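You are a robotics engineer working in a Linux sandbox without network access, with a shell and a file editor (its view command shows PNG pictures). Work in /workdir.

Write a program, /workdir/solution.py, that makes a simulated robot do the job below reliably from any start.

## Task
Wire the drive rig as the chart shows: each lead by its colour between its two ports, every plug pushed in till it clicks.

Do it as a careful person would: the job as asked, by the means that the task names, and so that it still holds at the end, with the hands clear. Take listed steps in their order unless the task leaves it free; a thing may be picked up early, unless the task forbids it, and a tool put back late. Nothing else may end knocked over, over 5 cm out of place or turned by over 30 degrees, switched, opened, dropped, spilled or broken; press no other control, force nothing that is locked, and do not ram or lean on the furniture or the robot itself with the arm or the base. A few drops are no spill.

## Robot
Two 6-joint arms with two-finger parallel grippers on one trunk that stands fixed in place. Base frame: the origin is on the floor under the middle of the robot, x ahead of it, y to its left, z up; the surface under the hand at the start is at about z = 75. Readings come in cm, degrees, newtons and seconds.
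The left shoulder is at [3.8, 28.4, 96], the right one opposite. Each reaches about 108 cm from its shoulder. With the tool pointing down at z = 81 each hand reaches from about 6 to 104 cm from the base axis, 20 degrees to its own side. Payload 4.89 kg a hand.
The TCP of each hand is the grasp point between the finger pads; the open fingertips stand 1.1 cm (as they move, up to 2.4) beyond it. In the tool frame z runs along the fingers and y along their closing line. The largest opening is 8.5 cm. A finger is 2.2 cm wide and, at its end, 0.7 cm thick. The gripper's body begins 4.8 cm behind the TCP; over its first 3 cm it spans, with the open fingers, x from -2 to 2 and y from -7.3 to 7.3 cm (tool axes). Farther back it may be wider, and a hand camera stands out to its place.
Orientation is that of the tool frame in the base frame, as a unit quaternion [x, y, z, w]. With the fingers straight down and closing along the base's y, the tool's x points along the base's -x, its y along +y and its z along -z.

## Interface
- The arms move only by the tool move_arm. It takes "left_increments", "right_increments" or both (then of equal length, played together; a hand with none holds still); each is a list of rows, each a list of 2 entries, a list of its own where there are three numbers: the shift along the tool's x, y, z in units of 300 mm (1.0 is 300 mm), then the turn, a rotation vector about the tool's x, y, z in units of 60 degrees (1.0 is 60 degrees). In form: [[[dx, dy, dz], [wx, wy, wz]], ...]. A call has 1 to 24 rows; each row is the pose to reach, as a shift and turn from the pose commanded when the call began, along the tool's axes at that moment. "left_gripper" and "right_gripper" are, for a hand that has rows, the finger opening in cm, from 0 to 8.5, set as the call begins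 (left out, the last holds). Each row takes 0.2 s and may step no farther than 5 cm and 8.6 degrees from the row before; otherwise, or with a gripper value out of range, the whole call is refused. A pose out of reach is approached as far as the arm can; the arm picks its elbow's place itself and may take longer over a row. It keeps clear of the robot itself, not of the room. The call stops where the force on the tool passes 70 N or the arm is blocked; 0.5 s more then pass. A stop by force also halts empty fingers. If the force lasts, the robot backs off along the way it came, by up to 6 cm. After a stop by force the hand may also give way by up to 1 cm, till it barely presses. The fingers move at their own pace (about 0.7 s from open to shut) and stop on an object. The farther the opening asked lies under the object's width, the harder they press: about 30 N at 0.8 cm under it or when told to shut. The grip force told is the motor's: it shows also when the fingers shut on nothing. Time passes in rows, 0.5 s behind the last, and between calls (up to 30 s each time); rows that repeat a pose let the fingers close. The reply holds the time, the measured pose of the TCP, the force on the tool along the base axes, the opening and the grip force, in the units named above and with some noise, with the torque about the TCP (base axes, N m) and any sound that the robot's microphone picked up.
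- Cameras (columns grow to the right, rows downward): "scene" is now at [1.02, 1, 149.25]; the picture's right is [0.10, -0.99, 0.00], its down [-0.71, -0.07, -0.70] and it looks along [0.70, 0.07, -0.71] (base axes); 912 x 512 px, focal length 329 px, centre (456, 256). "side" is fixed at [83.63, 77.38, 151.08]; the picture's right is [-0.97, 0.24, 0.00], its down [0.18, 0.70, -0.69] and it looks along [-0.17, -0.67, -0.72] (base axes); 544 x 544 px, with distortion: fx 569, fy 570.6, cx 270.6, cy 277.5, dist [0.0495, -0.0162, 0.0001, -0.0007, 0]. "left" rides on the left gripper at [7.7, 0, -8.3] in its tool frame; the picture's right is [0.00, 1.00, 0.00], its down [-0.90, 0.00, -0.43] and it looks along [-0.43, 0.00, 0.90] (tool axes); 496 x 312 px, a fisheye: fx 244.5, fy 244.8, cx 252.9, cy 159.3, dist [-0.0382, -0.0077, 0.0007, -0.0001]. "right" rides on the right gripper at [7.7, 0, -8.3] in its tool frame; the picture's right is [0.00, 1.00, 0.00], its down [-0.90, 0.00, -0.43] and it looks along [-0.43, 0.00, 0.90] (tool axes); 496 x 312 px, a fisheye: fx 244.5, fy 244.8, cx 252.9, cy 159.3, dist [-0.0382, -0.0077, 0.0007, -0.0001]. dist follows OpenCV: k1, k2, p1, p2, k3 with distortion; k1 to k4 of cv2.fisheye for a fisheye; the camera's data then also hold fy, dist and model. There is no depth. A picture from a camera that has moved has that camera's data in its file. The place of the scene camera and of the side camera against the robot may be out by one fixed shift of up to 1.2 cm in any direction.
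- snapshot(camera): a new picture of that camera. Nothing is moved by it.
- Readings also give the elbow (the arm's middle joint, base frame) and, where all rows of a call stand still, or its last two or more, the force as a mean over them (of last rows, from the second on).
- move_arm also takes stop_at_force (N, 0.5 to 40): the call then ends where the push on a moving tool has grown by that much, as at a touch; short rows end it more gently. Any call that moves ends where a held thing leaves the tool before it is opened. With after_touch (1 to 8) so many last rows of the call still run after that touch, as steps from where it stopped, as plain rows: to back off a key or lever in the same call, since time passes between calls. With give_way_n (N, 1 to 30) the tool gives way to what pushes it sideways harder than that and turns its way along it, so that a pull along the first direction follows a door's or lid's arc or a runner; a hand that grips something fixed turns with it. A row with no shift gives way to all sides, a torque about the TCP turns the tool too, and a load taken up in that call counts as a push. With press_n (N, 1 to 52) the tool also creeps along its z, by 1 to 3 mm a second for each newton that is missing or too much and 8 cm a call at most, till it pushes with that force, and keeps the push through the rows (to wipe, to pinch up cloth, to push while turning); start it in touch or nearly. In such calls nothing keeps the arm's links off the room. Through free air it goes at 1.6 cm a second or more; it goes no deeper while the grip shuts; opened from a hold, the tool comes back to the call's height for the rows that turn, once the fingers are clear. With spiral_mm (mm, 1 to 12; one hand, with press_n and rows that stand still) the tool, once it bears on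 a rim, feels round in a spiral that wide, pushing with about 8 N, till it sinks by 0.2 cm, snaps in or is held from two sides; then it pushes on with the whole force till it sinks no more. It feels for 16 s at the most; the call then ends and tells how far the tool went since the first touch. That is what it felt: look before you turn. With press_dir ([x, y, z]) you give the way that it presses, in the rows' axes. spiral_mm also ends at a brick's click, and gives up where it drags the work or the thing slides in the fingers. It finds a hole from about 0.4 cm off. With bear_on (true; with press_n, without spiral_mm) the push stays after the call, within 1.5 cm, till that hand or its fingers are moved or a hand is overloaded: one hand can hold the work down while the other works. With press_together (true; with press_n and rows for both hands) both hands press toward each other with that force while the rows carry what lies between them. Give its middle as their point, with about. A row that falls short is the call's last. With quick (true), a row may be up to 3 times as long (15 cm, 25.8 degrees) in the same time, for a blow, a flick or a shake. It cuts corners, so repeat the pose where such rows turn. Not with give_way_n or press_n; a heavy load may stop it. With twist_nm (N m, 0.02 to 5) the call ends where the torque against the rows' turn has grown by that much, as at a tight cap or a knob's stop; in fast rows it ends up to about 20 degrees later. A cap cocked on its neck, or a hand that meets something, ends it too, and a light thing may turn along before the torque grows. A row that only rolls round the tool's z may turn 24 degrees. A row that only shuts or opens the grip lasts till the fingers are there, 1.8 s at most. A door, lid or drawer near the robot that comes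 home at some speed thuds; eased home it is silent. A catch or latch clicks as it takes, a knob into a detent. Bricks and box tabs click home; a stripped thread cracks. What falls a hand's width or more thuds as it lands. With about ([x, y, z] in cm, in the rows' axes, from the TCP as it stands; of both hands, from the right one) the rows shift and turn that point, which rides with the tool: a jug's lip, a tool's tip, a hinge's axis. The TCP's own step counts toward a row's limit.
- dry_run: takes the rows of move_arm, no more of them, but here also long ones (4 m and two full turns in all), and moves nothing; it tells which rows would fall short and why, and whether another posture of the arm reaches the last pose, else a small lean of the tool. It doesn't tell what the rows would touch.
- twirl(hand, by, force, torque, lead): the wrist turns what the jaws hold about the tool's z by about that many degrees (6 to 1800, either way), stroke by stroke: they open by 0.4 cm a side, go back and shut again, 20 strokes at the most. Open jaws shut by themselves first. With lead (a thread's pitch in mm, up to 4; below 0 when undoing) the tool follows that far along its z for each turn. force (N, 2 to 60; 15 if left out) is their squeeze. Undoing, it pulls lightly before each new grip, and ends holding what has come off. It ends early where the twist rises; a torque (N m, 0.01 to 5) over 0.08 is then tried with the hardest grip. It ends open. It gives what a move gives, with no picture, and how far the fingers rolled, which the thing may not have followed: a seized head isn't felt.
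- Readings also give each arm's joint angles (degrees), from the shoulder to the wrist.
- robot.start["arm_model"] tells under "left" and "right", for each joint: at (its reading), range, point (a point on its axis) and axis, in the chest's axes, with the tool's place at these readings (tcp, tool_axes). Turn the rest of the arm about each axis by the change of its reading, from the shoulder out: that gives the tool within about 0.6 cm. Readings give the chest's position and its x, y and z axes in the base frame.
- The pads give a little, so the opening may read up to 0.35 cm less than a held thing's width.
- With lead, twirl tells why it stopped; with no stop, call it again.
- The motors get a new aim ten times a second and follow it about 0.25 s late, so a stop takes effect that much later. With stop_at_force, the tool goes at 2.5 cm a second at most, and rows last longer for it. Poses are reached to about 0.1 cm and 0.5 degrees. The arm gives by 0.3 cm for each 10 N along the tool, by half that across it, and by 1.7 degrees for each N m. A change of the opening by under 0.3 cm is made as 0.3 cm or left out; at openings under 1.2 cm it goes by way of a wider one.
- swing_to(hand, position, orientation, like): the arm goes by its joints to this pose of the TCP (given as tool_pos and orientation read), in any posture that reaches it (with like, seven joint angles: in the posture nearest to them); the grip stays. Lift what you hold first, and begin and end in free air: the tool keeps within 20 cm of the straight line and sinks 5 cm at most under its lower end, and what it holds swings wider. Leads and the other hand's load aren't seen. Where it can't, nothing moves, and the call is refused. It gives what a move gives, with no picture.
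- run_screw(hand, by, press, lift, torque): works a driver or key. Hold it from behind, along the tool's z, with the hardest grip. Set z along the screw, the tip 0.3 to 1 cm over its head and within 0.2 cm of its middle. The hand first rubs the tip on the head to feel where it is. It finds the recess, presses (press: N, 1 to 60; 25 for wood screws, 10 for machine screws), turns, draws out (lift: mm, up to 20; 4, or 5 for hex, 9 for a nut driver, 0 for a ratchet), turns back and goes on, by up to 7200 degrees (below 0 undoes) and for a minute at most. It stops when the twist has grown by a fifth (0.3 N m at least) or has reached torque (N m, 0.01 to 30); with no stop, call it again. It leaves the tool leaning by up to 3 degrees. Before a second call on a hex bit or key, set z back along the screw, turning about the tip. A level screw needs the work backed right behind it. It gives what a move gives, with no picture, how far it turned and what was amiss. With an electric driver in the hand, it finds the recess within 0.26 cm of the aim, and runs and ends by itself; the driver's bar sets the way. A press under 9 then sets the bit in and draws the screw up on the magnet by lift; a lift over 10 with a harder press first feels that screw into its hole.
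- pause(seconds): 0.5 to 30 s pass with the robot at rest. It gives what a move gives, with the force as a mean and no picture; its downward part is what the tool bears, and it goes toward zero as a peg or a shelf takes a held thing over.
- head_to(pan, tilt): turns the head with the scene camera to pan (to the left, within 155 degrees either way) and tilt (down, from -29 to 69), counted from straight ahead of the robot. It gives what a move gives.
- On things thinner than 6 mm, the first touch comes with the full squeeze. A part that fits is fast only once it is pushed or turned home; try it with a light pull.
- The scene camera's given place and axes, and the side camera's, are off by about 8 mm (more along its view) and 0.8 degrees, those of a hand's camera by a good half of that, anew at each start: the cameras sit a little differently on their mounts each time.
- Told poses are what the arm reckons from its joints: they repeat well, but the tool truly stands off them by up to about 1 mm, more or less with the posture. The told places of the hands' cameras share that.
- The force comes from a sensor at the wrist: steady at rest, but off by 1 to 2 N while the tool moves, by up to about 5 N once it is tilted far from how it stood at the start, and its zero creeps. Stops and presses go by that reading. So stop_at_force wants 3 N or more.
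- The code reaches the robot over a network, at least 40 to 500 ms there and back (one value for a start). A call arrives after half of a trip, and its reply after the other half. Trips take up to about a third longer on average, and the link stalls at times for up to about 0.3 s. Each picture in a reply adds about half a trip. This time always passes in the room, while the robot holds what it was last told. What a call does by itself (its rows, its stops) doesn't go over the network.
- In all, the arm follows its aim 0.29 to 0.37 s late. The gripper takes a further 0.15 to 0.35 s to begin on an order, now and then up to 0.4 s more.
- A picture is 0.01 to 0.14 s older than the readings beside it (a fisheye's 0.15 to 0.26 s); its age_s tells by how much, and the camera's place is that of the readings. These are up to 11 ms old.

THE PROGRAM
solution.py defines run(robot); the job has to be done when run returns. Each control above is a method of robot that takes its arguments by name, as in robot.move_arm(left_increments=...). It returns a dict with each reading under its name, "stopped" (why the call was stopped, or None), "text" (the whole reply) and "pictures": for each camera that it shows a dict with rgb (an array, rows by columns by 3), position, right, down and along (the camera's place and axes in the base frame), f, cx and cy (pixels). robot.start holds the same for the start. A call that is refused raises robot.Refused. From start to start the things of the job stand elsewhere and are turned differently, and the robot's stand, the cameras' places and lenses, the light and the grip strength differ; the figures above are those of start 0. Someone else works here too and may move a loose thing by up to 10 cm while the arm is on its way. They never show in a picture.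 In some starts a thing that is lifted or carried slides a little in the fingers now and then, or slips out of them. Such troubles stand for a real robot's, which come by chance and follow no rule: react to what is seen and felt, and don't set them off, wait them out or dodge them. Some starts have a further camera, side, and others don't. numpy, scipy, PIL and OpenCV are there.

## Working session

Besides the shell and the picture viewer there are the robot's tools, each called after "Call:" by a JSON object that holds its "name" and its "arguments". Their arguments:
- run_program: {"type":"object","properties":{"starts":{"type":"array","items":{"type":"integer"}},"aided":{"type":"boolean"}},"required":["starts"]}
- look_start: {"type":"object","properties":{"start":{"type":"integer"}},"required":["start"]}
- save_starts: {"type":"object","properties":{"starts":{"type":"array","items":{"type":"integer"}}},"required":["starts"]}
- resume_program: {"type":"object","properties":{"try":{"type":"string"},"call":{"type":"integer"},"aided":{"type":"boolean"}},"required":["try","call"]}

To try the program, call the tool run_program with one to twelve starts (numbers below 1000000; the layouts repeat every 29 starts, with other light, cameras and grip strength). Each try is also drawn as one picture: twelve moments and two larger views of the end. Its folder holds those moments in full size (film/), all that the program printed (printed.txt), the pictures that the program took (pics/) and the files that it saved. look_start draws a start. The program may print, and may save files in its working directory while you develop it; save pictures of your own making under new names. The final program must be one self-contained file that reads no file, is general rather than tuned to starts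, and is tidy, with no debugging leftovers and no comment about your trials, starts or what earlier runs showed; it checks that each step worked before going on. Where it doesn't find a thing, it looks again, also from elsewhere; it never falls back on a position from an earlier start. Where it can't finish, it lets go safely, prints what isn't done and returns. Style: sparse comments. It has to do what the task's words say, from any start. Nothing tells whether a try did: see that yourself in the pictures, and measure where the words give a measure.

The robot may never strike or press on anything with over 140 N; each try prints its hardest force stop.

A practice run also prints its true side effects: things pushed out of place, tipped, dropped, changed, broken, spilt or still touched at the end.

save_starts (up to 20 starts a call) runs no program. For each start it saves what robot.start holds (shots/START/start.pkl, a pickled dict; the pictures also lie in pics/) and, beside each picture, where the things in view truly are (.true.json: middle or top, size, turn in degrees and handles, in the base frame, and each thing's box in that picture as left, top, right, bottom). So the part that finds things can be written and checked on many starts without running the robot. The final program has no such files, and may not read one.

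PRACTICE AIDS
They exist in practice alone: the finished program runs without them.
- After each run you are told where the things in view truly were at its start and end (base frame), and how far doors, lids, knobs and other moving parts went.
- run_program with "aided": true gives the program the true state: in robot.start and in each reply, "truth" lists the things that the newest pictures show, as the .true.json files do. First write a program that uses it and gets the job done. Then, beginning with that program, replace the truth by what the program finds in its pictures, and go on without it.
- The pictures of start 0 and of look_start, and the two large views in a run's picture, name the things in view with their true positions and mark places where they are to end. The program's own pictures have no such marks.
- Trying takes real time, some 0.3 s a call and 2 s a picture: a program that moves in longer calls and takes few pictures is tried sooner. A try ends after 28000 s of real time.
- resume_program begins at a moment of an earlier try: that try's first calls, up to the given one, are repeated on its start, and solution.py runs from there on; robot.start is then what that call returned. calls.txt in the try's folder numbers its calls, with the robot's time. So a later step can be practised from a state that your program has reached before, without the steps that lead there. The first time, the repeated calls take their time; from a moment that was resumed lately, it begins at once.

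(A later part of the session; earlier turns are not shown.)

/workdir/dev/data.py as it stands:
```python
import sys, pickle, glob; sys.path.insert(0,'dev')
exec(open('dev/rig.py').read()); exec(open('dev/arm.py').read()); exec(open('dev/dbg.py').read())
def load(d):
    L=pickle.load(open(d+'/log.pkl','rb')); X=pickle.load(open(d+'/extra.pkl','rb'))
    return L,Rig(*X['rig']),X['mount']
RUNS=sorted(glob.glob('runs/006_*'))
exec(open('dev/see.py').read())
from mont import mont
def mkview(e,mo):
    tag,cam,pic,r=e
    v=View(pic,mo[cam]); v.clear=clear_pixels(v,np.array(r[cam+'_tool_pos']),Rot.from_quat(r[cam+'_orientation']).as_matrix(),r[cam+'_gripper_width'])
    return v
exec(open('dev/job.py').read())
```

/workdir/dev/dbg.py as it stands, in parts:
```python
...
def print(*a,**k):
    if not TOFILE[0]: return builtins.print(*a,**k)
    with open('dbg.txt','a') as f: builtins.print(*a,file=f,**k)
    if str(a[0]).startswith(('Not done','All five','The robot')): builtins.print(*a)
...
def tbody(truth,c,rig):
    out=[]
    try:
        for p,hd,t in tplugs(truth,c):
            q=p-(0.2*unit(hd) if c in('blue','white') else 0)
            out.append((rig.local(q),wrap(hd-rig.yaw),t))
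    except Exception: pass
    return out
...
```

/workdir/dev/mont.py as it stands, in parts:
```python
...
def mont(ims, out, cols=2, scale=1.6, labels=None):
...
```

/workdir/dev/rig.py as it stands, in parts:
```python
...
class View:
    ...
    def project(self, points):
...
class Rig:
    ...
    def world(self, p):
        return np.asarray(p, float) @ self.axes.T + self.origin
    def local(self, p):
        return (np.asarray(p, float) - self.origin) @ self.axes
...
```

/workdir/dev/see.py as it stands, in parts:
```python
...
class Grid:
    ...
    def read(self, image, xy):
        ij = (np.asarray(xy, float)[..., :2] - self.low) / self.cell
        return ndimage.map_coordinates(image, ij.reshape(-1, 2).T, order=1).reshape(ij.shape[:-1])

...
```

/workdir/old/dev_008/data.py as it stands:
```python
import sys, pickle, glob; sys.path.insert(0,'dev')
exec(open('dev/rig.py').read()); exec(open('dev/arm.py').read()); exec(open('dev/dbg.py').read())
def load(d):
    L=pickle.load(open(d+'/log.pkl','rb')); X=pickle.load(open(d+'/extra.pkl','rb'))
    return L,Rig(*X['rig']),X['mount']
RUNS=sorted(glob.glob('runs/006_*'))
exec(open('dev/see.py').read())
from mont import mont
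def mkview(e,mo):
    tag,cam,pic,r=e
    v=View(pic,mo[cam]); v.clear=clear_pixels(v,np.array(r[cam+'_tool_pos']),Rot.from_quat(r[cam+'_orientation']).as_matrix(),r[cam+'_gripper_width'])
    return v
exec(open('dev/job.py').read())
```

```bash
cd /workdir && cat dev/see.py dev/dbg.py; cat dev/t19.py dev/t18.py dev/sum.py dev/replay.py
```

```text
COLOURS = ('red', 'yellow', 'green', 'blue', 'white')
TIP = 2.4
BODY = np.array([1.38, 0.75, 0.7])
TAIL = 2.4
LEAD = 33.7
STRIDE = 0.5

def gripper_boxes(width):
    """The gripper as boxes (low corner, high corner) in the tool frame."""
    h = width / 2
    side = [((-1.1, h, -1.2), (1.1, h + 0.7, TIP)), ((-1.1, h, -1.2), (1.1, h + 1.3, 1.7)),
            ((-1.4, h, -3.2), (1.4, h + 3.0, -1.0)), ((-1.9, 0, -5.0), (1.9, h + 3.8, -3.2)),
            ((-1.9, 0, -10.3), (1.9, 7.0, -5.0))]
    mirrored = [((lo[0], -hi[1], lo[2]), (hi[0], -lo[1], hi[2])) for lo, hi in side]
    return side + mirrored + [((-5.6, -3.8, -20), (3.8, 3.8, -8.2)), ((3.8, -1.8, -11), (9.5, 1.8, -8))]

def box_points(lo, hi, step):
    return np.stack(np.meshgrid(*[np.linspace(a, b, int(np.ceil((b - a) / step)) + 1) for a, b in zip(lo, hi)]), -1).reshape(-1, len(lo))

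def outline(view, solids):
    """The pixels that convex solids, each given by its points, cover."""
    mask = np.zeros(view.rgb.shape[:2], np.uint8)
    for points in solids:
        pixels = np.clip(view.project(points), -2000, 2000)
        cv2.fillConvexPoly(mask, cv2.convexHull(np.round(pixels).astype(np.int32)), 1)
    return mask

def clear_pixels(view, at, axes, width):
    """Where a hand camera's picture shows neither its own fingers nor the lens's rim."""
    mask = np.zeros(view.rgb.shape[:2], np.uint8)
    cv2.circle(mask, (int(view.pic['cx']), int(view.pic['cy'])), int(0.97 * view.pic['f']), 1, -1)
    hidden = outline(view, [box_points(lo, hi, 1.5) @ axes.T + at for lo, hi in gripper_boxes(width)[:10]])
    mask[cv2.dilate(hidden, np.ones((5, 5))) > 0] = 0
    mask[[0, -1]] = mask[:, [0, -1]] = 0
    return mask

def finger_offset(view, at, axes):
    """How far along the tool's y the camera sees the middle between the fingertips, found by their mirror symmetry."""
    y, z = np.meshgrid(np.arange(-120, 121) * 0.02, np.arange(0.4, 2.0, 0.05))
    patch = view.sample(view.rgb.max(-1).astype(np.float32), np.dstack([np.full(y.shape, 1.1), y, z]) @ axes.T + at)
    edges = np.clip(np.gradient(cv2.GaussianBlur(np.log(patch + 20), (0, 0), 1.5), axis=1), -0.02, 0.02)
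    response = cv2.matchTemplate(edges, -edges[:, -41:39:-1], cv2.TM_CCOEFF_NORMED)[0]
    return (response.argmax() - 40) * 0.01 if response.max() > 0.5 else 0.0

class Grid:
    """Square cells over the table in the rig's frame; rows run along x and columns along y."""
    def __init__(self, low, high, cell):
        self.low, self.cell = np.array(low, float), cell
        self.xy = np.stack(np.meshgrid(*[np.arange(a, b, cell) for a, b in zip(low, high)], indexing='ij'), -1)
        self.shape = self.xy.shape[:2]

    def read(self, image, xy):
        ij = (np.asarray(xy, float)[..., :2] - self.low) / self.cell
        return ndimage.map_coordinates(image, ij.reshape(-1, 2).T, order=1).reshape(ij.shape[:-1])

    def blur(self, image, sigma):
        return cv2.GaussianBlur(image, (0, 0), sigma / self.cell)

def ramp(v, a, b):
    return np.clip((v - a) / (b - a), 0, 1)

def heading_vector(angle):
    return np.array([np.cos(np.radians(angle)), np.sin(np.radians(angle))])

def bearing(v):
    return np.degrees(np.arctan2(v[..., 1], v[..., 0]))

def gap(points, others):
    """The distance from each point to the nearest of the others."""
    return cdist(np.reshape(points, (-1, 2)), np.vstack([others, [1e3, 1e3]])).min(1)

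def on_board(p, margin):
    return (p[..., 0] > -margin) & (abs(p[..., 1]) < BOARD_Y)

def contrast(view, rig, grid, seated, height):
    """Log colours at a height over the table, those of the bare table round about, and each cell's sharpness."""
    points = rig.world(np.dstack([grid.xy, np.full(grid.shape, height)]))
    ray = points - view.at
    distance = np.linalg.norm(ray, axis=-1)
    sharp = view.pic['f'] * -ray[..., 2] / distance ** 2
    plugs = [rig.world(box_points((-3.0, -0.95, -0.9), (0, 0.95, 0.9), 3) + [0, PORT_Y[k], PORT_Z]) for k in seated]
    clear = view.clear * (1 - outline(view, plugs))
    valid = (view.sample(clear.astype(np.float32), points) > 0.99) & (sharp > 2.2) & (-ray[..., 2] > 0.4 * distance)
    valid &= ~on_board(rig.local(points + ray * (height - BODY[2]) / -ray[..., 2:]), 0.3)
    log = np.log(view.sample(view.rgb.astype(np.float32), points) + 8)
    if valid.sum() < 50:
        return log, log, 1e-3 * sharp
    tone = log - log.mean(-1, keepdims=True)
    bare = valid & (np.linalg.norm(tone - np.median(tone[valid][::7], axis=0), axis=-1) < 0.2)

    def small(image):
        return cv2.resize(image.astype(np.float32), None, fx=grid.cell / 0.45, fy=grid.cell / 0.45, interpolation=cv2.INTER_AREA)

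    fill = cv2.GaussianBlur(small(log * bare[..., None]), (0, 0), 6) / (cv2.GaussianBlur(small(bare), (0, 0), 6)[..., None] + 1e-6)
    coarse = np.where(small(bare)[..., None] > 0.99, small(log), fill)
    ground = cv2.medianBlur(np.clip((coarse - 3) * 98 + 0.5, 0, 255).astype(np.uint8), 13).astype(np.float32) / 98 + 3
    ground = cv2.resize(ground, grid.shape[::-1])
    glare = ramp(ground[..., 0], np.log(225), np.log(260))
    return np.where(valid[..., None], log, ground), ground, sharp * np.where(valid, 1 - 0.6 * glare, 1e-3)

def colour_evidence(log, ground, grid):
    gain = 1 + 0.8 * ramp(ground[..., :1], np.log(205), np.log(250))
    r, g, b = np.moveaxis(grid.blur((log - ground) * gain, 0.07), -1, 0)
    across, up = r - (g + b) / 2, (g - b) * 0.866
    hue, strength = np.degrees(np.arctan2(up, across)), np.hypot(across, up)

    def near(centre, half):
        return ramp(abs(wrap(hue - centre)), half + 6, half - 6)

    found = {'red': near(-5, 28) * ramp(strength, 0.15, 0.35) * np.maximum(ramp(g, 0.05, -0.05), ramp(r - g, 0.25, 0.35)),
             'yellow': near(47, 22) * ramp(strength, 0.12, 0.28) * ramp(b - 0.5 * r, -0.12, -0.22) * ramp(r, -0.3, -0.15)
             * ~on_board(grid.xy, 0.8),
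             'green': near(128, 35) * ramp(strength, 0.1, 0.24),
             'blue': near(-135, 35) * ramp(strength, 0.07, 0.18) * ramp(log[..., 2] - log[..., 0], 0.28, 0.4),
             'white': ramp(2 * r - b, 0.12, 0.28) * ramp(b - 0.5 * r, -0.22, -0.12) * ramp(g, -0.05, 0.02) * ramp(r - g, 0.35, 0.25)}
    window = np.ones((2 * round(0.4 / grid.cell) + 1,) * 2)
    for colour, e in found.items():
        level = (e * np.minimum(2 * r - b if colour == 'white' else strength, 0.9)).astype(np.float32)
        found[colour] = (e * ramp(level / (cv2.dilate(level, window) + 1e-6), 0.2, 0.5)).astype(np.float32)
    return found

class Plug:
    def __init__(self, colour, xy, heading, score):
        self.colour, self.xy, self.heading, self.score = colour, np.array(xy, float), wrap(heading), score
        self.cable, self.underpasses = None, []

    def point(self, along, across=0.0):
        return self.xy + np.multiply.outer(along, heading_vector(self.heading)) + np.multiply.outer(across, heading_vector(self.heading + 90))

def plug_kernel(xy, heading, slant, pale):
    """Positive on a plug as seen at a slant, negative round it; a pale plug's nose may look like its body."""
    turn = rot_z(heading)[:2, :2]
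    p, s = xy @ turn, slant @ turn
    body = np.min([np.max(abs(p - s * z) - BODY[:2], -1) for z in np.linspace(-0.55, 0.55, 5)], 0)
    radius = np.interp(p[..., 0], [-TAIL, -BODY[0]], [0.3, 0.5]) * np.hypot(1, s[1])
    tail = np.maximum(abs(p[..., 1]) - radius, abs(p[..., 0] + 1.2) - 1.2)
    edge = np.minimum(body, tail)
    inside = ramp(edge, 0.08, -0.08)
    ring = ramp(edge, 0.6, 0.4) * (1 - inside) * (p[..., 0] > -TAIL)
    if pale:
        ring *= (p[..., 0] < 0) | (abs(p[..., 1]) > 0.65 + 0.4 * abs(s[1]))
    return (inside / inside.sum() - ring / ring.sum()).astype(np.float32) / 2

class Bench:
    """What lies on the table, from the sharpest of some views at each place."""
    def __init__(self, views, rig, grid, seated=(), height=BODY[2]):
        self.grid, self.height = grid, height
        log, ground, sharp = map(np.array, zip(*[contrast(view, rig, grid, seated, height) for view in views]))
        best, self.known = sharp.argmax(0), sharp.max(0) > 0.1
        self.eyes = np.array([rig.local(view.at) for view in views])[best]
        self.colour = colour_evidence(*[np.take_along_axis(a, best[None, ..., None], 0)[0] for a in (log, ground)], grid)

    def slant(self, xy):
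        """How far aside a point at xy is seen for each cm of its height."""
        ij = np.clip(np.round((xy - self.grid.low) / self.grid.cell).astype(int), 0, np.array(self.grid.shape) - 1)
        eye = self.eyes[ij[..., 0], ij[..., 1]]
        return (xy - eye[..., :2]) / (eye[..., 2:] - self.height)

    def socket_tail(self, k):
        xy = np.array([-BODY[0] - TAIL, PORT_Y[k]])
        return xy + 1.1 * (PORT_Z - BODY[2]) * self.slant(xy)

    def others(self, colour):
        return np.max([e for c, e in self.colour.items() if c != colour], 0)

    def fit(self, colour, xy, headings, reach, fine=(-8, -6, -4, -2, 0, 2, 4, 6, 8)):
        """The plug that best explains the colour near xy."""
        own, cell = self.colour[colour], 0.08
        signed = (own - (1 - own) * (1 - self.others(colour))) * self.known
        span = np.arange(-36, 37) * cell
        wide = np.arange(-36 - round(reach / cell), 37 + round(reach / cell)) * cell
        patch = self.grid.read(signed, np.stack(np.meshgrid(wide, wide, indexing='ij'), -1) + xy).astype(np.float32)
        slant, cells = self.slant(xy), np.stack(np.meshgrid(span, span, indexing='ij'), -1)

        def best(angles):
            fits = []
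            for heading in angles:
                response = cv2.matchTemplate(patch, plug_kernel(cells, heading, slant, colour == 'white'), cv2.TM_CCORR)
                at = np.array(np.unravel_index(response.argmax(), response.shape))
                fits.append(Plug(colour, xy + (at - round(reach / cell)) * cell, heading, float(response.max())))
            return max(fits, key=lambda plug: plug.score)

        return best(best(headings).heading + np.array(fine))

    def plugs(self, colour):
        """Likely plugs of a colour, the best first."""
        mass = self.grid.blur(self.colour[colour], 0.55)
        peaks = (mass == cv2.dilate(mass, np.ones((15, 15)))) & (mass > 0.4)
        found = []
        for xy in self.grid.xy[peaks][np.argsort(-mass[peaks])][:6]:
            if all(np.linalg.norm(xy - plug.xy) > 1.5 for plug in found):
                found.append(self.fit(colour, xy, np.arange(0, 360, 15), 1.0))
        return sorted(found, key=lambda plug: -plug.score)

    def tracer(self, colour, start, used=np.zeros((0, 2))):
        """A function that gives a cable's way from start to a point and its unseen length; and the cable's points, far ones last."""
        own = cv2.dilate(self.colour[colour], np.ones((2, 2)))[::2, ::2]
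        excuse = np.maximum(cv2.dilate(self.others(colour), np.ones((3, 3))), ~self.known & ~on_board(self.grid.xy, 0.5))[::2, ::2]
        cost = 0.1 + (1 - own) * (1 - 0.6 * excuse)
        index, xy = np.arange(cost.size).reshape(cost.shape), self.grid.xy[::2, ::2].reshape(-1, 2)
        cost += 0.3 * (gap(xy, used) < 0.7).reshape(cost.shape)
        pairs = [(index[:, :-1], index[:, 1:]), (index[:-1], index[1:]), (index[:-1, :-1], index[1:, 1:]), (index[:-1, 1:], index[1:, :-1])]
        a, b = (np.concatenate([pair[k].ravel() for pair in pairs]) for k in (0, 1))
        weight = (cost.flat[a] + cost.flat[b]) / 2 * np.linalg.norm(xy[a] - xy[b], axis=1)
        first = gap(xy, start).argmin()
        spent, before = dijkstra(csr_matrix((weight, (a, b)), (cost.size, cost.size)), False, first, True)

        def trace(end):
            nodes = [gap(xy, end).argmin()]
            while nodes[-1] != first:
                nodes.append(before[nodes[-1]])
            path = xy[nodes[::-1]]
            path = ndimage.gaussian_filter1d(path + 0.5 * self.slant(path), 1.5, axis=0, mode='nearest')
            length = np.r_[0, np.cumsum(np.linalg.norm(np.diff(path, axis=0), axis=1))]
            marks = np.arange(0, length[-1] + STRIDE, STRIDE)
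            unseen = np.mean((1 - own.flat[nodes]) * (1 - excuse.flat[nodes])) * length[-1]
            return np.stack([np.interp(marks, length, path[:, k]) for k in (0, 1)], -1), unseen

        reached = np.r_[first, np.flatnonzero((spent < 6.5) & (own.ravel() > 0.8))]
        return trace, xy[reached[np.argsort(spent[reached])]]

    def unbroken(self, colour, cable, near):
        """How well the worst-seen point of a cable shows, among its points near a crossing."""
        steps = np.flatnonzero(near)
        fine = np.arange(steps[0] - 1, steps[-1] + 1, 0.15)
        line = np.stack([np.interp(fine, np.arange(len(cable)), cable[:, k]) for k in (0, 1)], -1)
        aside = heading_vector(bearing(line[-1] - line[0]) + 90)
        band = (line - 0.5 * self.slant(line))[:, None] + np.outer(np.arange(-0.4, 0.41, 0.1), aside)
        return self.grid.read(self.colour[colour], band).sum(1).min()

    def underpasses(self, colour, cable, cables):
        """Where a cable runs under others, as the number of its point and the other cable, in order."""
        found = []
        for other, theirs in cables.items():
            apart = cdist(cable, theirs)
            spans, count = ndimage.label(apart.min(1) < 0.45)
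            for span in range(1, (count + 1) * (other != colour)):
                near = spans == span
                if self.unbroken(colour, cable, near) <= self.unbroken(other, theirs, apart[near].min(0) < 0.45):
                    found.append((np.flatnonzero(near)[0], theirs))
        return sorted(found, key=lambda crossing: crossing[0])

    def lead(self, colour, ports):
        """A lead's cable and its loose plugs (a hidden one has the score 0), given the ports that it is in; None if it isn't seen."""
        if len(ports) == 2:
            trace, _ = self.tracer(colour, self.socket_tail(ports[0]))
            return trace(self.socket_tail(ports[1]))[0], []
        plugs = [plug for plug in self.plugs(colour) if plug.score > 0.4][:4]
        if not plugs and not ports:
            return None
        first = None if ports else plugs.pop(0)
        trace, reached = self.tracer(colour, self.socket_tail(ports[0]) if ports else first.xy)
        merit, last = 0.38, None
        for plug in plugs:
            way, unseen = trace(plug.xy)
            misfit = abs(len(way) * STRIDE + TAIL * len(ports) - LEAD)
            doubt = 0.04 * np.clip(misfit - 1.5, 0, 6) + 0.03 * max(unseen - 2, 0)
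            if np.linalg.norm(plug.xy - way[0]) > 1.2 and plug.score - doubt > merit:
                merit, last, cable = plug.score - doubt, plug, way
        if last is None:
            cable, _ = trace(reached[-1])
        elif len(cable) * STRIDE < LEAD - 9:
            # The way cut across a loop, so lead it round the far bend.
            bend = reached[gap(reached, cable).argmax()]
            outward, _ = trace(bend)
            back, _ = self.tracer(colour, bend, outward)[0](last.xy)
            cable = np.vstack([outward[:-1], back])
        if len(cable) < 12:
            return None
        ends = []
        for end, way in ((last, cable), (first, cable[::-1]))[:2 - len(ports)]:
            heading = bearing(way[-1] - way[-7])
            plug = self.fit(colour, end.xy, heading + np.arange(-45, 46, 15), 0.8) if end else Plug(colour, way[-1], heading, 0)
            plug.cable = way
            ends.append(plug)
        return cable, ends

import pickle
np.set_printoptions(precision=2, suppress=True, linewidth=200)
import builtins
TOFILE=[False]
def print(*a,**k):
    if not TOFILE[0]: return builtins.print(*a,**k)
    with open('dbg.txt','a') as f: builtins.print(*a,file=f,**k)
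    if str(a[0]).startswith(('Not done','All five','The robot')): builtins.print(*a)
class Spy:
    def __init__(s, robot):
        TOFILE[0]=True; s._r = robot; s.log = []; s.last = robot.start; s.tag = ''; s.truth = robot.start.get('truth'); s.n = 0
    def __getattr__(s, k):
        f = getattr(s._r, k)
        if k in ('start', 'Refused'): return f
        def g(**a):
            r = f(**a); s.n += 1
            if k == 'snapshot':
                s.truth = r.get('truth')
                s.log.append((s.tag, a['camera'], r['pictures'][a['camera']], {**{q: v for q, v in s.last.items() if q not in ('pictures', 'arm_model')}, 'truth': s.truth, 'call': s.n}))
            elif 'time' in r and k != 'dry_run': s.last = r
            return r
        return g
    def save(s, **extra):
        pickle.dump(s.log, open('log.pkl', 'wb')); pickle.dump(extra, open('extra.pkl', 'wb'))
def tplugs(truth, c):
    lead = [t for t in truth if t['name'] == c + ' lead'][0]
    out = []
    for t in truth:
        if t['name'] == c + ' plug':
            p = np.array(t['centre']); q = min(lead['corners'], key=lambda q: np.linalg.norm(p - q))
            hd = np.degrees(np.arctan2(*(p - q)[1::-1]))
            for y in (t['yaw'] + 90, t['yaw'] - 90):
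                if abs(wrap(y - hd)) < 8: hd = wrap(y)
            out.append((p, hd, t))
    return sorted(out, key=lambda q: q[0][1])
def show(tag, a, h):
    r = a.now
    print(tag, r['time'], a.pose(h), 'F', r[h + '_ft_force'], 'T', r[h + '_torque'], 'w', r[h + '_gripper_width'], r[h + '_finger_force'], (r['stopped'] or '')[:90], r.get('heard', ''), r.get(f'the {h} tool went since the first touch', ''))
def unit(a): return np.array([np.cos(np.radians(a)), np.sin(np.radians(a)), 0])

PAL={'red':(255,40,40),'yellow':(255,220,0),'green':(0,220,0),'blue':(60,100,255),'white':(255,255,255)}
def draw(b):
    im=np.zeros((*b.grid.shape,3),np.float32)+40*b.known[...,None]
    for c,e in b.colour.items(): im+=e[...,None]*np.array(PAL[c])*0.85
    return np.clip(im,0,255).astype(np.uint8)
def tbody(truth,c,rig):
    out=[]
    try:
        for p,hd,t in tplugs(truth,c):
            q=p-(0.2*unit(hd) if c in('blue','white') else 0)
            out.append((rig.local(q),wrap(hd-rig.yaw),t))
    except Exception: pass
    return out
def tag(job,t): job.arms.robot.tag=t
def dbg(job,h,t):
    r=job.arms.now
    print('  ',t,r['time'],'tip',job.tip(h),'ang',job.arms.pose(h)[3:].round(1),'F',job.arms.force(h).round(1),'w',r[h+'_gripper_width'],r[h+'_finger_force'],(r['stopped'] or '')[:70],r.get('heard',''))
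def terr(job,p):
    tb=tbody(job.arms.robot.truth or [],p.colour,job.rig)
    if not tb: return ''
    q,h,t=min(tb,key=lambda q:np.linalg.norm(q[0][:2]-p.xy))
    return f"err {(p.xy-q[:2])@rot_z(h)[:2,:2]} {wrap(p.heading-h):.0f} z {t.get('foot_top_z')}"
def dbg_plug(job,t,p): print('  ',t,p.colour,p.xy,round(p.heading),f'sc {p.score:.2f}',terr(job,p))
def dbg_bench(job,b):
    job.nb=getattr(job,'nb',0)+1
    im=draw(b)
    px=lambda xy:np.round((np.asarray(xy)-b.grid.low)/b.grid.cell)[...,::-1].astype(np.int32)
    for c,w in job.cables.items(): cv2.polylines(im,[px(w)],False,(255,0,255),1)
    for p in job.plugs: cv2.arrowedLine(im,tuple(map(int,px(p.xy))),tuple(map(int,px(p.point(3.5)))),(0,255,255),2,tipLength=0.3)
    cv2.imwrite(f'map{job.nb:02d}.png',im[::-1,::-1,::-1])
    print(f'MAP {job.nb} call {job.arms.robot.n} seated',sorted(job.seated),'missing',[c for c in COLOURS if c not in job.cables],' '.join(f'{p.colour[0]}({p.xy[0]:.0f},{p.xy[1]:.0f},{p.heading:.0f})'+'u'*len(p.underpasses) for p in job.plugs), 'HIDDEN' if any(not p.score for p in job.plugs) else '')
def dbg_step(job,s):
    a=s[2].args; g=a[1]
    print(f'STEP {s[1]} cost {s[0]:.1f} t {job.arms.now["time"]:.0f} {g.hand} {g.kind} tip {g.tip} yaw {g.yaw:.0f} pitch {g.pitch} ->',*[np.round(x,0) for x in a[2:]])
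def dbg_held(job,g,p):
    tb=tbody(job.arms.robot.truth or [],p.colour,job.rig); s=''
    if tb:
        tip=job.tip(g.hand); q,h,t=min(tb,key=lambda q:np.linalg.norm(q[0]-tip))
        s=f"inhand {q-tip-[AHEAD,0,BODY[2]-g.tip[2]]} hd {h:.0f} tilt {t['tilt']} z {t.get('foot_top_z')}"
    print('   held',s)
def dbg_end(job):
    s=''
    for c in COLOURS:
        for q,h,t in tbody(job.arms.robot.truth or [],c,job.rig):
            k=abs(PORT_Y-q[1]).argmin(); s+=f' {c[0]}{k}:{q[0]:.2f}'+('' if abs(q[2]-PORT_Z)<0.2 and k in WIRING[c] else '!!')
    print('END seated',sorted(job.seated),'t',job.arms.now['time'],s)
exec(open('dev/data.py').read())
# usage: run tagprefix t0 t1 [cam]
ims=[];lab=[]
for a in sys.argv[1:]:
    d,tg,t0,t1,*cam=a.split(':'); L,rig,mo=load('runs/'+d)
    for e in L:
        if e[0].startswith(tuple(tg.split(','))) and float(t0)<=e[3]['time']<=float(t1) and (not cam or e[1][0]==cam[0]): ims.append(e[2]['rgb']); lab.append(f"{d[4:]} {e[0]} {e[3]['time']:.0f}")
print(len(ims)); mont(ims[:12],'v/a.png',3 if len(ims)>4 else 2,1.0 if len(ims)>4 else 1.4,lab)
exec(open('dev/replay.py').read().split("if __name__")[0])
d,n=sys.argv[1].split(':'); j,b,v=state('runs/'+d,n)
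im=draw(b); S=3
im=cv2.resize(im,None,fx=S,fy=S)
px=lambda xy:np.round(S*(np.asarray(xy)-b.grid.low)/b.grid.cell)[...,::-1].astype(np.int32)
for c,w in j.cables.items(): cv2.polylines(im,[px(w)],False,(255,0,255),1)
for p in j.plugs: cv2.arrowedLine(im,tuple(map(int,px(p.xy))),tuple(map(int,px(p.point(3.5)))),(0,255,255),2,tipLength=0.3)
c=sys.argv[2]
if j.ports(c):
    pass
x0,x1,y0,y1=map(float,sys.argv[3:7]); a=px([x0,y0]); e=px([x1,y1])
crop=im[a[1]:e[1],a[0]:e[0]][::-1,::-1]
mont([crop]+[w.rgb for w in v[:2]],'v/a.png',3,1.0)
import sys,re,glob
for d in sorted(glob.glob(f'runs/{sys.argv[1]}')):
    print('==',d); out='';fs=[]
    for l in open((glob.glob(d+'/dbg.txt')+[d+'/printed.txt'])[0]):
        l=l.rstrip()
        if l.startswith('STEP'):
            m=re.match(r"STEP \('(\w+)', '(\w+)'\) cost (\S+) t (\d+) (\w+) (\w+) tip (\[.*?\]) yaw (\S+) pitch (\d+) -> (.*)",l)
            out+=f"; {m[4]} {m[1][0]} {m[2][:3]} {m[5][0]} {m[6]} {' '.join(str(round(float(x))) for x in m[7][1:-1].split()[:2])} >{re.sub(r'[ .]+',' ',m[10])}"
        elif l.startswith('   shut'):
            w=float(re.search(r' w (\S+)',l)[1])
            if not 1.46<w<1.54: out+=f' w{w}'
        elif l.startswith('   probe'): out+=' |'; fs=[]
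        elif l.startswith('      d '):
            t=l.split(); fs.append(float(t[3]))
            if 'snap' in l: out+=f'F{max(fs):.0f}'
        elif l.startswith('   held') and '[' in l and (max(abs(float(x)) for x in l[l.index('[')+1:l.index(']')].split())>0.3 or abs(float(l.split('tilt ')[1].split()[0])-90)>2): out+=re.sub(r'\s+',' ',l[14:]).split(' hd')[0]+('' if 'tilt 90' in l or 'tilt 89' in l else l[l.find(' tilt'):][:9])
        elif l.startswith('CHECK'): out+=(' ' if l!='CHECK 0' else '\n')+'C'+l[6:]
        elif l.startswith('MAP'):
            if 'missing []' not in l or 'HIDDEN' in l: out+='\n'+l
        elif l.startswith('   close'):
            if float(l.split('sc ')[1][:4])<0.6: out+=' closesc'+l.split('sc ')[1][:4]
        elif not l.startswith('  ') and not l.startswith('rig'): out+='\n'+l[:200]
    print(out)
exec(open('dev/data.py').read())
import re,time
def state(d,n):
    """Job as it stood at MAP n of run d"""
    L,rig,mo=load(d)
    line=[l for l in open((glob.glob(d+'/dbg.txt')+[d+'/printed.txt'])[0]) if l.startswith(f'MAP {n} ')][0]
    call=int(line.split()[3]); seated=set(eval(re.search(r'seated (\[.*?\])',line)[1]))
    i=max(k for k,e in enumerate(L) if e[3]['call']<=call); k=i
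    while L[k-1][0]=='survey' and L[k][3]['call']-L[k-1][3]['call']<=3: k-=1
    class R: start={'time':0}; n=0; truth=L[i][3]['truth']
    j=Job(R()); j.rig=rig; j.seated=seated
    views=[mkview(e,mo) for e in L[k:i+1]]
    b=Bench(views,rig,j.grid,seated)
    leads={c:b.lead(c,j.ports(c)) for c in COLOURS}
    j.cables={c:l[0] for c,l in leads.items() if l}; j.plugs=[p for l in leads.values() if l for p in l[1]]
    for p in j.plugs: p.underpasses=b.underpasses(p.colour,p.cable,j.cables)
    return j,b,views
if __name__=='__main__':
    for a in sys.argv[1:]:
        d,n=a.split(':'); j,b,v=state('runs/'+d,n); t=time.time(); s=j.next_step()
        print(a,round(time.time()-t,1),' '.join(f'{p.colour[0]}({p.xy[0]:.0f},{p.xy[1]:.0f},{p.heading:.0f}|{p.score:.2f}|{len(p.cable)/2}|{[int(k)//2 for k,_ in p.underpasses]})' for p in j.plugs))
        if s[2]: dbg_step(j,s)
```

```bash
cd /workdir && python3 dev/sum.py '010_start39' | cut -c1-3000; grep -n -A14 "STEP ('blue', 'rolls')" runs/010_start39/dbg.txt | head -80
```

```text
== runs/010_start39
; 25 g shi l side -6 12 >[-27 -4 ] -30 0; 64 r shi l ends -2 6 >[-31 8 ] -41 0 w2.85; 100 b shi r ends -3 -26 >[-25 -26 ] -33 0 w2.8; 133 r ins l side -7 30 >0 |F14; 171 r shi l side -26 15 >[-25 22 ] 20 0; 200 r ins l side -25 22 >2 |F16; 243 w shi r side -16 -3 >[-23 -12 ] 16 0; 274 b shi l side -14 2 >[-19 4 ] -13 0; 303 y ins l side -16 -12 >1 |F14
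MAP 10 call 209 seated [0, 1, 2] missing [] y(-16,-1,-96)u g(-27,-4,-104) g(-18,27,72) b(-0,23,88)u b(-14,12,-146)u w(-23,-10,125) w(-22,-39,-111) HIDDEN; 370 y ins l side -16 -1 >3 |F11; 409 b dra l cable -5 21 >[-31 6 ] -80 0 w0.24; 445 w ins r side -22 -39 >9 |F14; 489 w ins r side -23 -13 >8 |F18; 536 g ins r side -28 -7 >6 |F17; 579 g ins l side -27 8 >4 |F10; 621 b ins r side -10 -2 >5 w1.41
blue lead: its plug lies on edge; 640 b rol l side -10 -2 >-58 w1.41; 667 b ins l side -9 -3 >5 w1.41
blue lead: its plug lies on edge; 686 b rol r side -9 -2 >-58 w1.41; 715 b ins l side -9 -3 >5 w1.41
blue lead: its plug lies on edge; 734 b shi l side -25 10 >[-27 0 ] -2 0; 762 b ins r side -9 -4 >5 w1.41
blue lead: its plug lies on edge; 782 b shi r side -28 0 >[-25 -8 ] -5 0; 809 b ins r side -8 -4 >5 w1.41
blue lead: its plug lies on edge; 830 b ins r side -26 -8 >7 |F15; 877 b shi l side -7 -3 >[-19 0 ] -40 0 w1.41; 907 b rol l side -19 1 >58 w1.41; 935 b shi r side -19 2 >[-19 0 ] -27 0 w1.41; 961 b rol l side -19 1 >58 w1.41; 989 b shi l side -19 2 >[-19 0 ] -21 0 w1.41; 1017 b rol l side -20 1 >58 w1.41; 1044 b ins l side -19 1 >5 w1.41
blue lead: its plug lies on edge; 1067 b rol l side -19 2 >-58 w1.41; 1098 b ins l side -18 2 >5 w1.41
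blue lead: its plug lies on edge; 1120 b rol r side -18 2 >58 w1.41; 1149 b ins l side -16 3 >5 w1.41
blue lead: its plug lies on edge; 1170 b rol r side -16 4 >58 w1.41; 1199 b ins l side -15 3 >5 w1.41
blue lead: its plug lies on edge; 1220 b rol r side -16 4 >-58 w1.44; 1250 b ins r side -15 4 >5 w1.41
blue lead: its plug lies on edge; 1272 b rol l side -15 4 >58 w1.41; 1300 b ins r side -15 4 >5 w1.41
blue lead: its plug lies on edge; 1321 b rol r side -15 4 >-58 w1.44; 1351 b ins r side -14 4 >5 w1.41
blue lead: its plug lies on edge; 1372 b rol r side -14 4 >-58 w1.44; 1402 b ins l side -14 4 >5 w1.41
blue lead: its plug lies on edge; 1423 b ins l side -14 4 >5 w1.41
blue lead: its plug lies on edge; 1444 b rol l side -14 4 >-58 w1.41; 1476 b ins l side -13 4 >5 w1.41
blue lead: its plug lies on edge; 1497 b ins l side -13 4 >5 w1.41
blue lead: its plug lies on edge; 1518 b ins l side -13 4 >5 w1.41
blue lead: its plug lies on edge; 1540 b ins r side -13 4 >5 w1.41
blue lead: its plug lies on edge; 1561 b rol l side -13 4 >-58 w1.41; 1591 b ins l side -13 4 >5 w1.41
blue lead: its plug lies on edge; 1613 b ins l side -13 4 >5 w1.41
blue lead: its plug lies on edge; 1634 b ins l side -13 4 >5 w1.41
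blue lead: its plug lies on edge; 1656 b ins l side -13 4 >5 w1.41
blue lead: its plug lies on edge; 1677 b rol r side -13 4 >58; 1706 b ins l side -13 4 >5 w1.41
blue lead: its plug lies on edge; 1727 b ins r side -13 4 >5 w1.41
blue lead: its plug lies on edge; 1748 b ins r side -13 4 >5 w1.41
blue lead: its plug lies on edge; 1769 b ins r side -13 4 >5 w1.41
blue lead: its plug lies on edge; 1791 b ins l side -13 4 >5 w1.41
blue lead: its plug lies on edge; 1812 b rol r side -13 4 >-58 w1.41; 1843 b ins l side -13 4 >5 w1.41
blue lead: its plug lies on edge; 1864 b ins r side -13 4 >5 w1.41
blue lead: its plug lies on edge; 1886 b ins l side -13 4 >5 w1.41
blue lead: its plug lies on edge; 1907 b ins l side -13 4 >5 w1.41
blue lead: its plug lies on edge; 1929 b ins l side -13 4 >5 w1.41
blue lead: its plug lies on edge; 1950 b rol l side -13 4 >-58 w1.41
END seated [0, 1, 2, 3, 4, 6, 7, 8, 9] t 1978.1  r2:-1.48 r0:-1.56 y3:-1.46 y1:-1.52 g6:-1.37 g4:-1.44 b7:-1.33 b4:-12.70!! w9:-1.26 w8:-1.31
Not done: the blue lead.
177:STEP ('blue', 'rolls') cost -1.5 t 640 left side tip [-10.04  -1.69   0.75] yaw 48 pitch 0 -> -58
178-   close blue [-10.04  -1.61] 48 sc 0.86 err [ 0.1  -0.05] -1 z [75.0, 76.5]
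179-   down 649.9 tip [-10.2   -1.78   0.68] ang [48.2 -0.  -0.1] F [-0.3 -0.2  0.6] w 2.69 0.0  
180-   shut 651.2 tip [-10.2   -1.79   0.68] ang [48.2 -0.  -0.1] F [-0.2 -0.4  0.9] w 1.41 26.6  
181-   rolled 656.1 tip [-10.21  -1.78   1.27] ang [ 47.9  -0.  -57.8] F [1.2 0.6 1.3] w 1.41 26.7 stopped in row 7 (left hand): the force on the tool changed by as much 
182-MAP 18 call 387 seated [0, 1, 2, 3, 4, 6, 8, 9] missing [] b(-9,-2,37)u b(-25,10,171)u 
183-STEP ('blue', 'insertions') cost 10.8 t 667 left side tip [-9.49 -2.52  0.27] yaw 37 pitch 8 -> 5
184-   close blue [-9.29 -2.21] 39 sc 0.85 err [ 0.2  -0.02] -1 z [75.0, 76.5]
185-   down 677.3 tip [-9.47 -2.35  0.29] ang [38.5  8.  -0. ] F [-0.1  0.   0.9] w 2.8 0.1  
186-   shut 678.8 tip [-9.47 -2.35  0.29] ang [38.5  8.  -0. ] F [-0.4 -0.1  0.9] w 1.41 27.0  
187-blue lead: its plug lies on edge
188-MAP 19 call 401 seated [0, 1, 2, 3, 4, 6, 8, 9] missing [] b(-9,-2,37)u b(-25,10,171)u 
189:STEP ('blue', 'rolls') cost -0.4 t 686 right side tip [-9.37 -2.37  0.75] yaw 37 pitch 0 -> -58
190-   close blue [-9.37 -2.21] 37 sc 0.85 err [0.14 0.03] -1 z [75.0, 76.5]
191-   down 697.0 tip [-9.48 -2.29  0.72] ang [37.   0.3  0.4] F [0.  0.5 0.2] w 2.88 0.0  
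192-   shut 698.5 tip [-9.47 -2.29  0.72] ang [37.   0.3  0.4] F [-0.2  0.8  0.4] w 1.41 26.6  
193-   rolled 703.5 tip [-9.48 -2.29  1.25] ang [ 37.3  -0.1 -57.9] F [-2.7  0.1  2.5] w 1.41 26.8 stopped in row 8 (right hand): the force on the tool changed by as muc 
194-MAP 20 call 418 seated [0, 1, 2, 3, 4, 6, 8, 9] missing [] b(-9,-3,29)u b(-25,10,171)u 
195-STEP ('blue', 'insertions') cost 11.4 t 715 left side tip [-8.99 -3.24  0.27] yaw 29 pitch 8 -> 5
196-   close blue [-8.77 -2.96] 31 sc 0.83 err [ 0.11 -0.02] 1 z [75.0, 76.5]
197-   down 725.0 tip [-8.97 -3.1   0.28] ang [30.4  8.1  0.2] F [-0.3 -0.2  0.3] w 2.88 0.1  
198-   shut 726.5 tip [-8.97 -3.1   0.28] ang [30.4  8.1  0.2] F [-0.3 -0.2  0.6] w 1.41 27.1  
199-blue lead: its plug lies on edge
200-MAP 21 call 432 seated [0, 1, 2, 3, 4, 6, 8, 9] missing [] b(-9,-3,29)u b(-25,10,171)u 
201-STEP ('blue', 'shifts') cost 16.2 t 734 left side tip [-25.19   9.66   0.27] yaw -9 pitch 8 -> [-27.   0.] -2.0
202-   close blue [-25.12   9.62] 171 sc 0.76 err [-0.43 -0.09] -0 z [75.0, 76.4]
203-   down 743.5 tip [-24.89   9.65   0.25] ang [-9.1  8.2 -0. ] F [-0.4 -0.2  0.9] w 2.88 0.1  
--
248:STEP ('blue', 'rolls') cost 0.1 t 907 left side tip [-19.35   1.38   0.75] yaw -54 pitch 0 -> 58
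249-   close blue [-19.11   1.22] 126 sc 0.84 err [-0.46 -0.15] -1 z [74.9, 76.8]
250-   down 917.1 tip [-18.94   1.07   0.76] ang [-54.4   0.2   0.4] F [-0.1  0.2  0.4] w 2.88 0.0  
251-   shut 918.6 tip [-18.93   1.07   0.76] ang [-54.4   0.2   0.4] F [0.  0.4 0.4] w 1.41 26.6  
252-   rolled 923.6 tip [-18.96   1.04   1.28] ang [-54.3  -0.   58.2] F [-0.1  0.8 -0.7] w 1.41 27.2 stopped in row 8 (left hand): the force on the tool changed by as much 
253-MAP 28 call 555 seated [0, 1, 2, 3, 4, 6, 7, 8, 9] missing [] b(-19,2,127)u 
254-STEP ('blue', 'shifts') cost 10.6 t 935 right side tip [-18.75   1.55   0.27] yaw -53 pitch 8 -> [-19.   0.] -27.0
255-   close blue [-18.9    1.67] 127 sc 0.84 err [-0.23 -0.07] -1 z [74.9, 76.8]
256-   down 944.4 tip [-18.82   1.43   0.3 ] ang [-52.7   8.1   0.3] F [0.  0.7 0.3] w 2.69 0.1  
257-   shut 945.9 tip [-18.74   1.43   0.34] ang [-53.1   7.8   0.1] F [-0.4  0.5  0.5] w 1.41 26.7  
258-   carried 949.2 tip [-19.01   0.05   3.25] ang [-80.1   7.8   0.2] F [-0.3  0.1  0.5] w 1.41 27.0  
259-MAP 29 call 572 seated [0, 1, 2, 3, 4, 6, 7, 8, 9] missing [] b(-19,1,124)u 
260:STEP ('blue', 'rolls') cost 0.9 t 961 left side tip [-19.43   1.16   0.75] yaw -56 pitch 0 -> 58
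261-   close blue [-19.27   1.08] 124 sc 0.85 err [-0.37 -0.16] -1 z [74.9, 76.9]
262-   down 970.4 tip [-19.05   0.89   0.78] ang [-56.6   0.1  -0.4] F [-0.1  0.   0.4] w 2.8 0.0  
263-   shut 971.9 tip [-19.05   0.89   0.79] ang [-56.6   0.1  -0.4] F [0.1 0.  0.6] w 1.41 26.4  
264-   rolled 976.8 tip [-19.06   0.91   1.29] ang [-56.6   0.1  58.2] F [ 0.1  0.9 -0.8] w 1.41 26.7 stopped in row 7 (left hand): the force on the tool changed by as much 
265-MAP 30 call 589 seated [0, 1, 2, 3, 4, 6, 7, 8, 9] missing [] b(-19,2,121)u 
266-STEP ('blue', 'shifts') cost 11.2 t 989 left side tip [-18.7    1.7    0.27] yaw 121 pitch 8 -> [-19.   0.] -21.0
267-   close blue [-18.91   1.99] 121 sc 0.85 err [-0.06 -0.09] -1 z [74.9, 76.8]
268-   down 1000.0 tip [-18.7    1.77   0.29] ang [120.5   7.8  -0.3] F [-0.6  0.4  0.1] w 2.8 0.0  
269-   shut 1001.3 tip [-18.7    1.77   0.29] ang [120.5   7.8  -0.3] F [-0.6  0.4  0.1] w 1.41 26.8  
270-   carried 1004.5 tip [-18.98   0.05   3.31] ang [99.8  8.1  0.2] F [-0.2  0.   0.3] w 1.41 27.4  
271-MAP 31 call 606 seated [0, 1, 2, 3, 4, 6, 7, 8, 9] missing [] b(-20,1,122)u 
272:STEP ('blue', 'rolls') cost 1.6 t 1017 left side tip [-19.5    1.15   0.75] yaw -58 pitch 0 -> 58
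273-   close blue [-19.26   0.91] 122 sc 0.85 err [-0.42 -0.16] 1 z [74.8, 76.9]
274-   down 1026.4 tip [-19.08   0.66   0.82] ang [-58.3   0.1   0.1] F [-0.3  0.3  0.6] w 2.88 0.0  
275-   shut 1027.7 tip [-19.08   0.68   0.83] ang [-58.3  -0.4   0.4] F [-0.3  0.3  0.1] w 1.41 26.5  
276-   rolled 1032.7 tip [-19.05   0.73   1.29] ang [-58.2   0.3  58.1] F [ 0.   0.8 -0.8] w 1.41 27.0 stopped in row 8 (left hand): the force on the tool changed by as much 
277-MAP 32 call 623 seated [0, 1, 2, 3, 4, 6, 7, 8, 9] missing [] b(-19,2,120)u 
278-STEP ('blue', 'insertions') cost 12.2 t 1044 left side tip [-18.77   1.46   0.27] yaw 120 pitch 8 -> 5
279-   close blue [-19.06   1.84] 120 sc 0.85 err [ 0.01 -0.08] -2 z [74.9, 76.9]
280-   down 1055.7 tip [-18.92   1.65   0.29] ang [119.8   8.2   0.1] F [-0.4  0.2  0.3] w 2.8 0.1  
281-   shut 1056.9 tip [-18.92   1.65   0.3 ] ang [119.8   8.   -0. ] F [0.  0.  0.4] w 1.41 26.8  
282-blue lead: its plug lies on edge
283-MAP 33 call 637 seated [0, 1, 2, 3, 4, 6, 7, 8, 9] missing [] b(-19,2,121)u 
284:STEP ('blue', 'rolls') cost 4.5 t 1067 left side tip [-18.9    1.75   0.75] yaw 121 pitch 0 -> -58
285-   close blue [-18.98   1.83] 121 sc 0.86 err [ 0.02 -0.06] 1 z [74.9, 76.9]
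286-   down 1078.2 tip [-18.85   1.56   0.68] ang [120.7  -0.1  -0.1] F [-0.3  0.2  0.7] w 2.88 0.0  
287-   shut 1079.7 tip [-18.85   1.56   0.69] ang [120.7  -0.1  -0.1] F [-0.6  0.   1.1] w 1.41 26.7  
288-   rolled 1084.5 tip [-18.82   1.63   1.3 ] ang [120.5   0.1 -58.3] F [-0.3  1.  -0.2] w 1.41 26.3 stopped in row 7 (left hand): the force on the tool changed by as much 
289-MAP 34 call 654 seated [0, 1, 2, 3, 4, 6, 7, 8, 9] missing [] b(-18,2,117)u 
290-STEP ('blue', 'insertions') cost 13.2 t 1098 left side tip [-18.27   1.91   0.27] yaw 117 pitch 8 -> 5
291-   close blue [-18.46   2.29] 117 sc 0.86 err [ 0.06 -0.11] -1 z [74.9, 76.8]
292-   down 1109.1 tip [-18.34   1.99   0.3 ] ang [116.2   8.3   0.2] F [0.  0.  0.7] w 2.8 0.1  
293-   shut 1110.6 tip [-18.34   1.99   0.3 ] ang [116.2   8.3   0.2] F [-0.1  0.3  0.8] w 1.41 27.1  
294-blue lead: its plug lies on edge
295-MAP 35 call 668 seated [0, 1, 2, 3, 4, 6, 7, 8, 9] missing [] b(-18,2,117)u 
296:STEP ('blue', 'rolls') cost 7.9 t 1120 right side tip [-18.3    2.12   0.75] yaw -63 pitch 0 -> 58
297-   close blue [-18.38   2.04] 117 sc 0.85 err [-0.15  0.01] 1 z [74.9, 76.8]
298-   down 1129.5 tip [-18.23   1.83   0.78] ang [-63.6  -0.1  -0.1] F [ 0.3 -0.2  0.3] w 2.88 0.1  
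299-   shut 1131.0 tip [-18.24   1.91   0.78] ang [-63.1   0.    0.4] F [ 0.  -0.4  0.4] w 1.41 26.9  
```

```bash
cd /workdir && cat > dev/t21.py <<'EOF'
exec(open('dev/data.py').read())
# usage: run:t0:t1  -> zoomed crops of close pictures round the plug of colour c
d,t0,t1,c=sys.argv[1].split(':'); L,rig,mo=load('runs/'+d)
ims=[];lab=[]
for e in L:
    if e[0]=='close' and float(t0)<=e[3]['time']<=float(t1):
        v=mkview(e,mo); tb=tbody(e[3]['truth'],c,rig)
        tcp=rig.local(e[3][e[1]+'_tool_pos'])
        q,h,t=min(tb,key=lambda q:np.linalg.norm(q[0][:2]-tcp[:2]))
        u,w=v.project(rig.world(q)).astype(int)
        im=cv2.copyMakeBorder(v.rgb,60,60,60,60,0)[w:w+120,u:u+120]
        ims.append(cv2.resize(im,None,fx=3,fy=3,interpolation=cv2.INTER_CUBIC)); lab.append(f"{e[3]['time']:.0f}")
        print(round(e[3]['time']),{k:t[k] for k in t if k not in('name','box')})
mont(ims[:16],'v/a.png',4,1.0,lab)
EOF
python3 dev/t21.py 010_start39:270:1130:blue | cut -c1-260
```

```text
282 {'centre': [70.8, 6.5, 75.7], 'size': [1.5, 1.4, 5.0], 'yaw': 5.0, 'tilt': 90, 'foot_top_z': [75.0, 76.4]}Traceback (most recent call last):
  File "/workdir/dev/t21.py", line 12, in <module>
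    ims.append(cv2.resize(im,None,fx=3,fy=3,interpolation=cv2.INTER_CUBIC)); lab.append(f"{e[3]['time']:.0f}")
               ~~~~~~~~~~^^^^^^^^^^^^^^^^^^^^^^^^^^^^^^^^^^^^^^^^^^^^^^^^^
cv2.error: OpenCV(4.12.0) /io/opencv/modules/imgproc/src/resize.cpp:4208: error: (-215:Assertion failed) !ssize.empty() in function 'resize'
```

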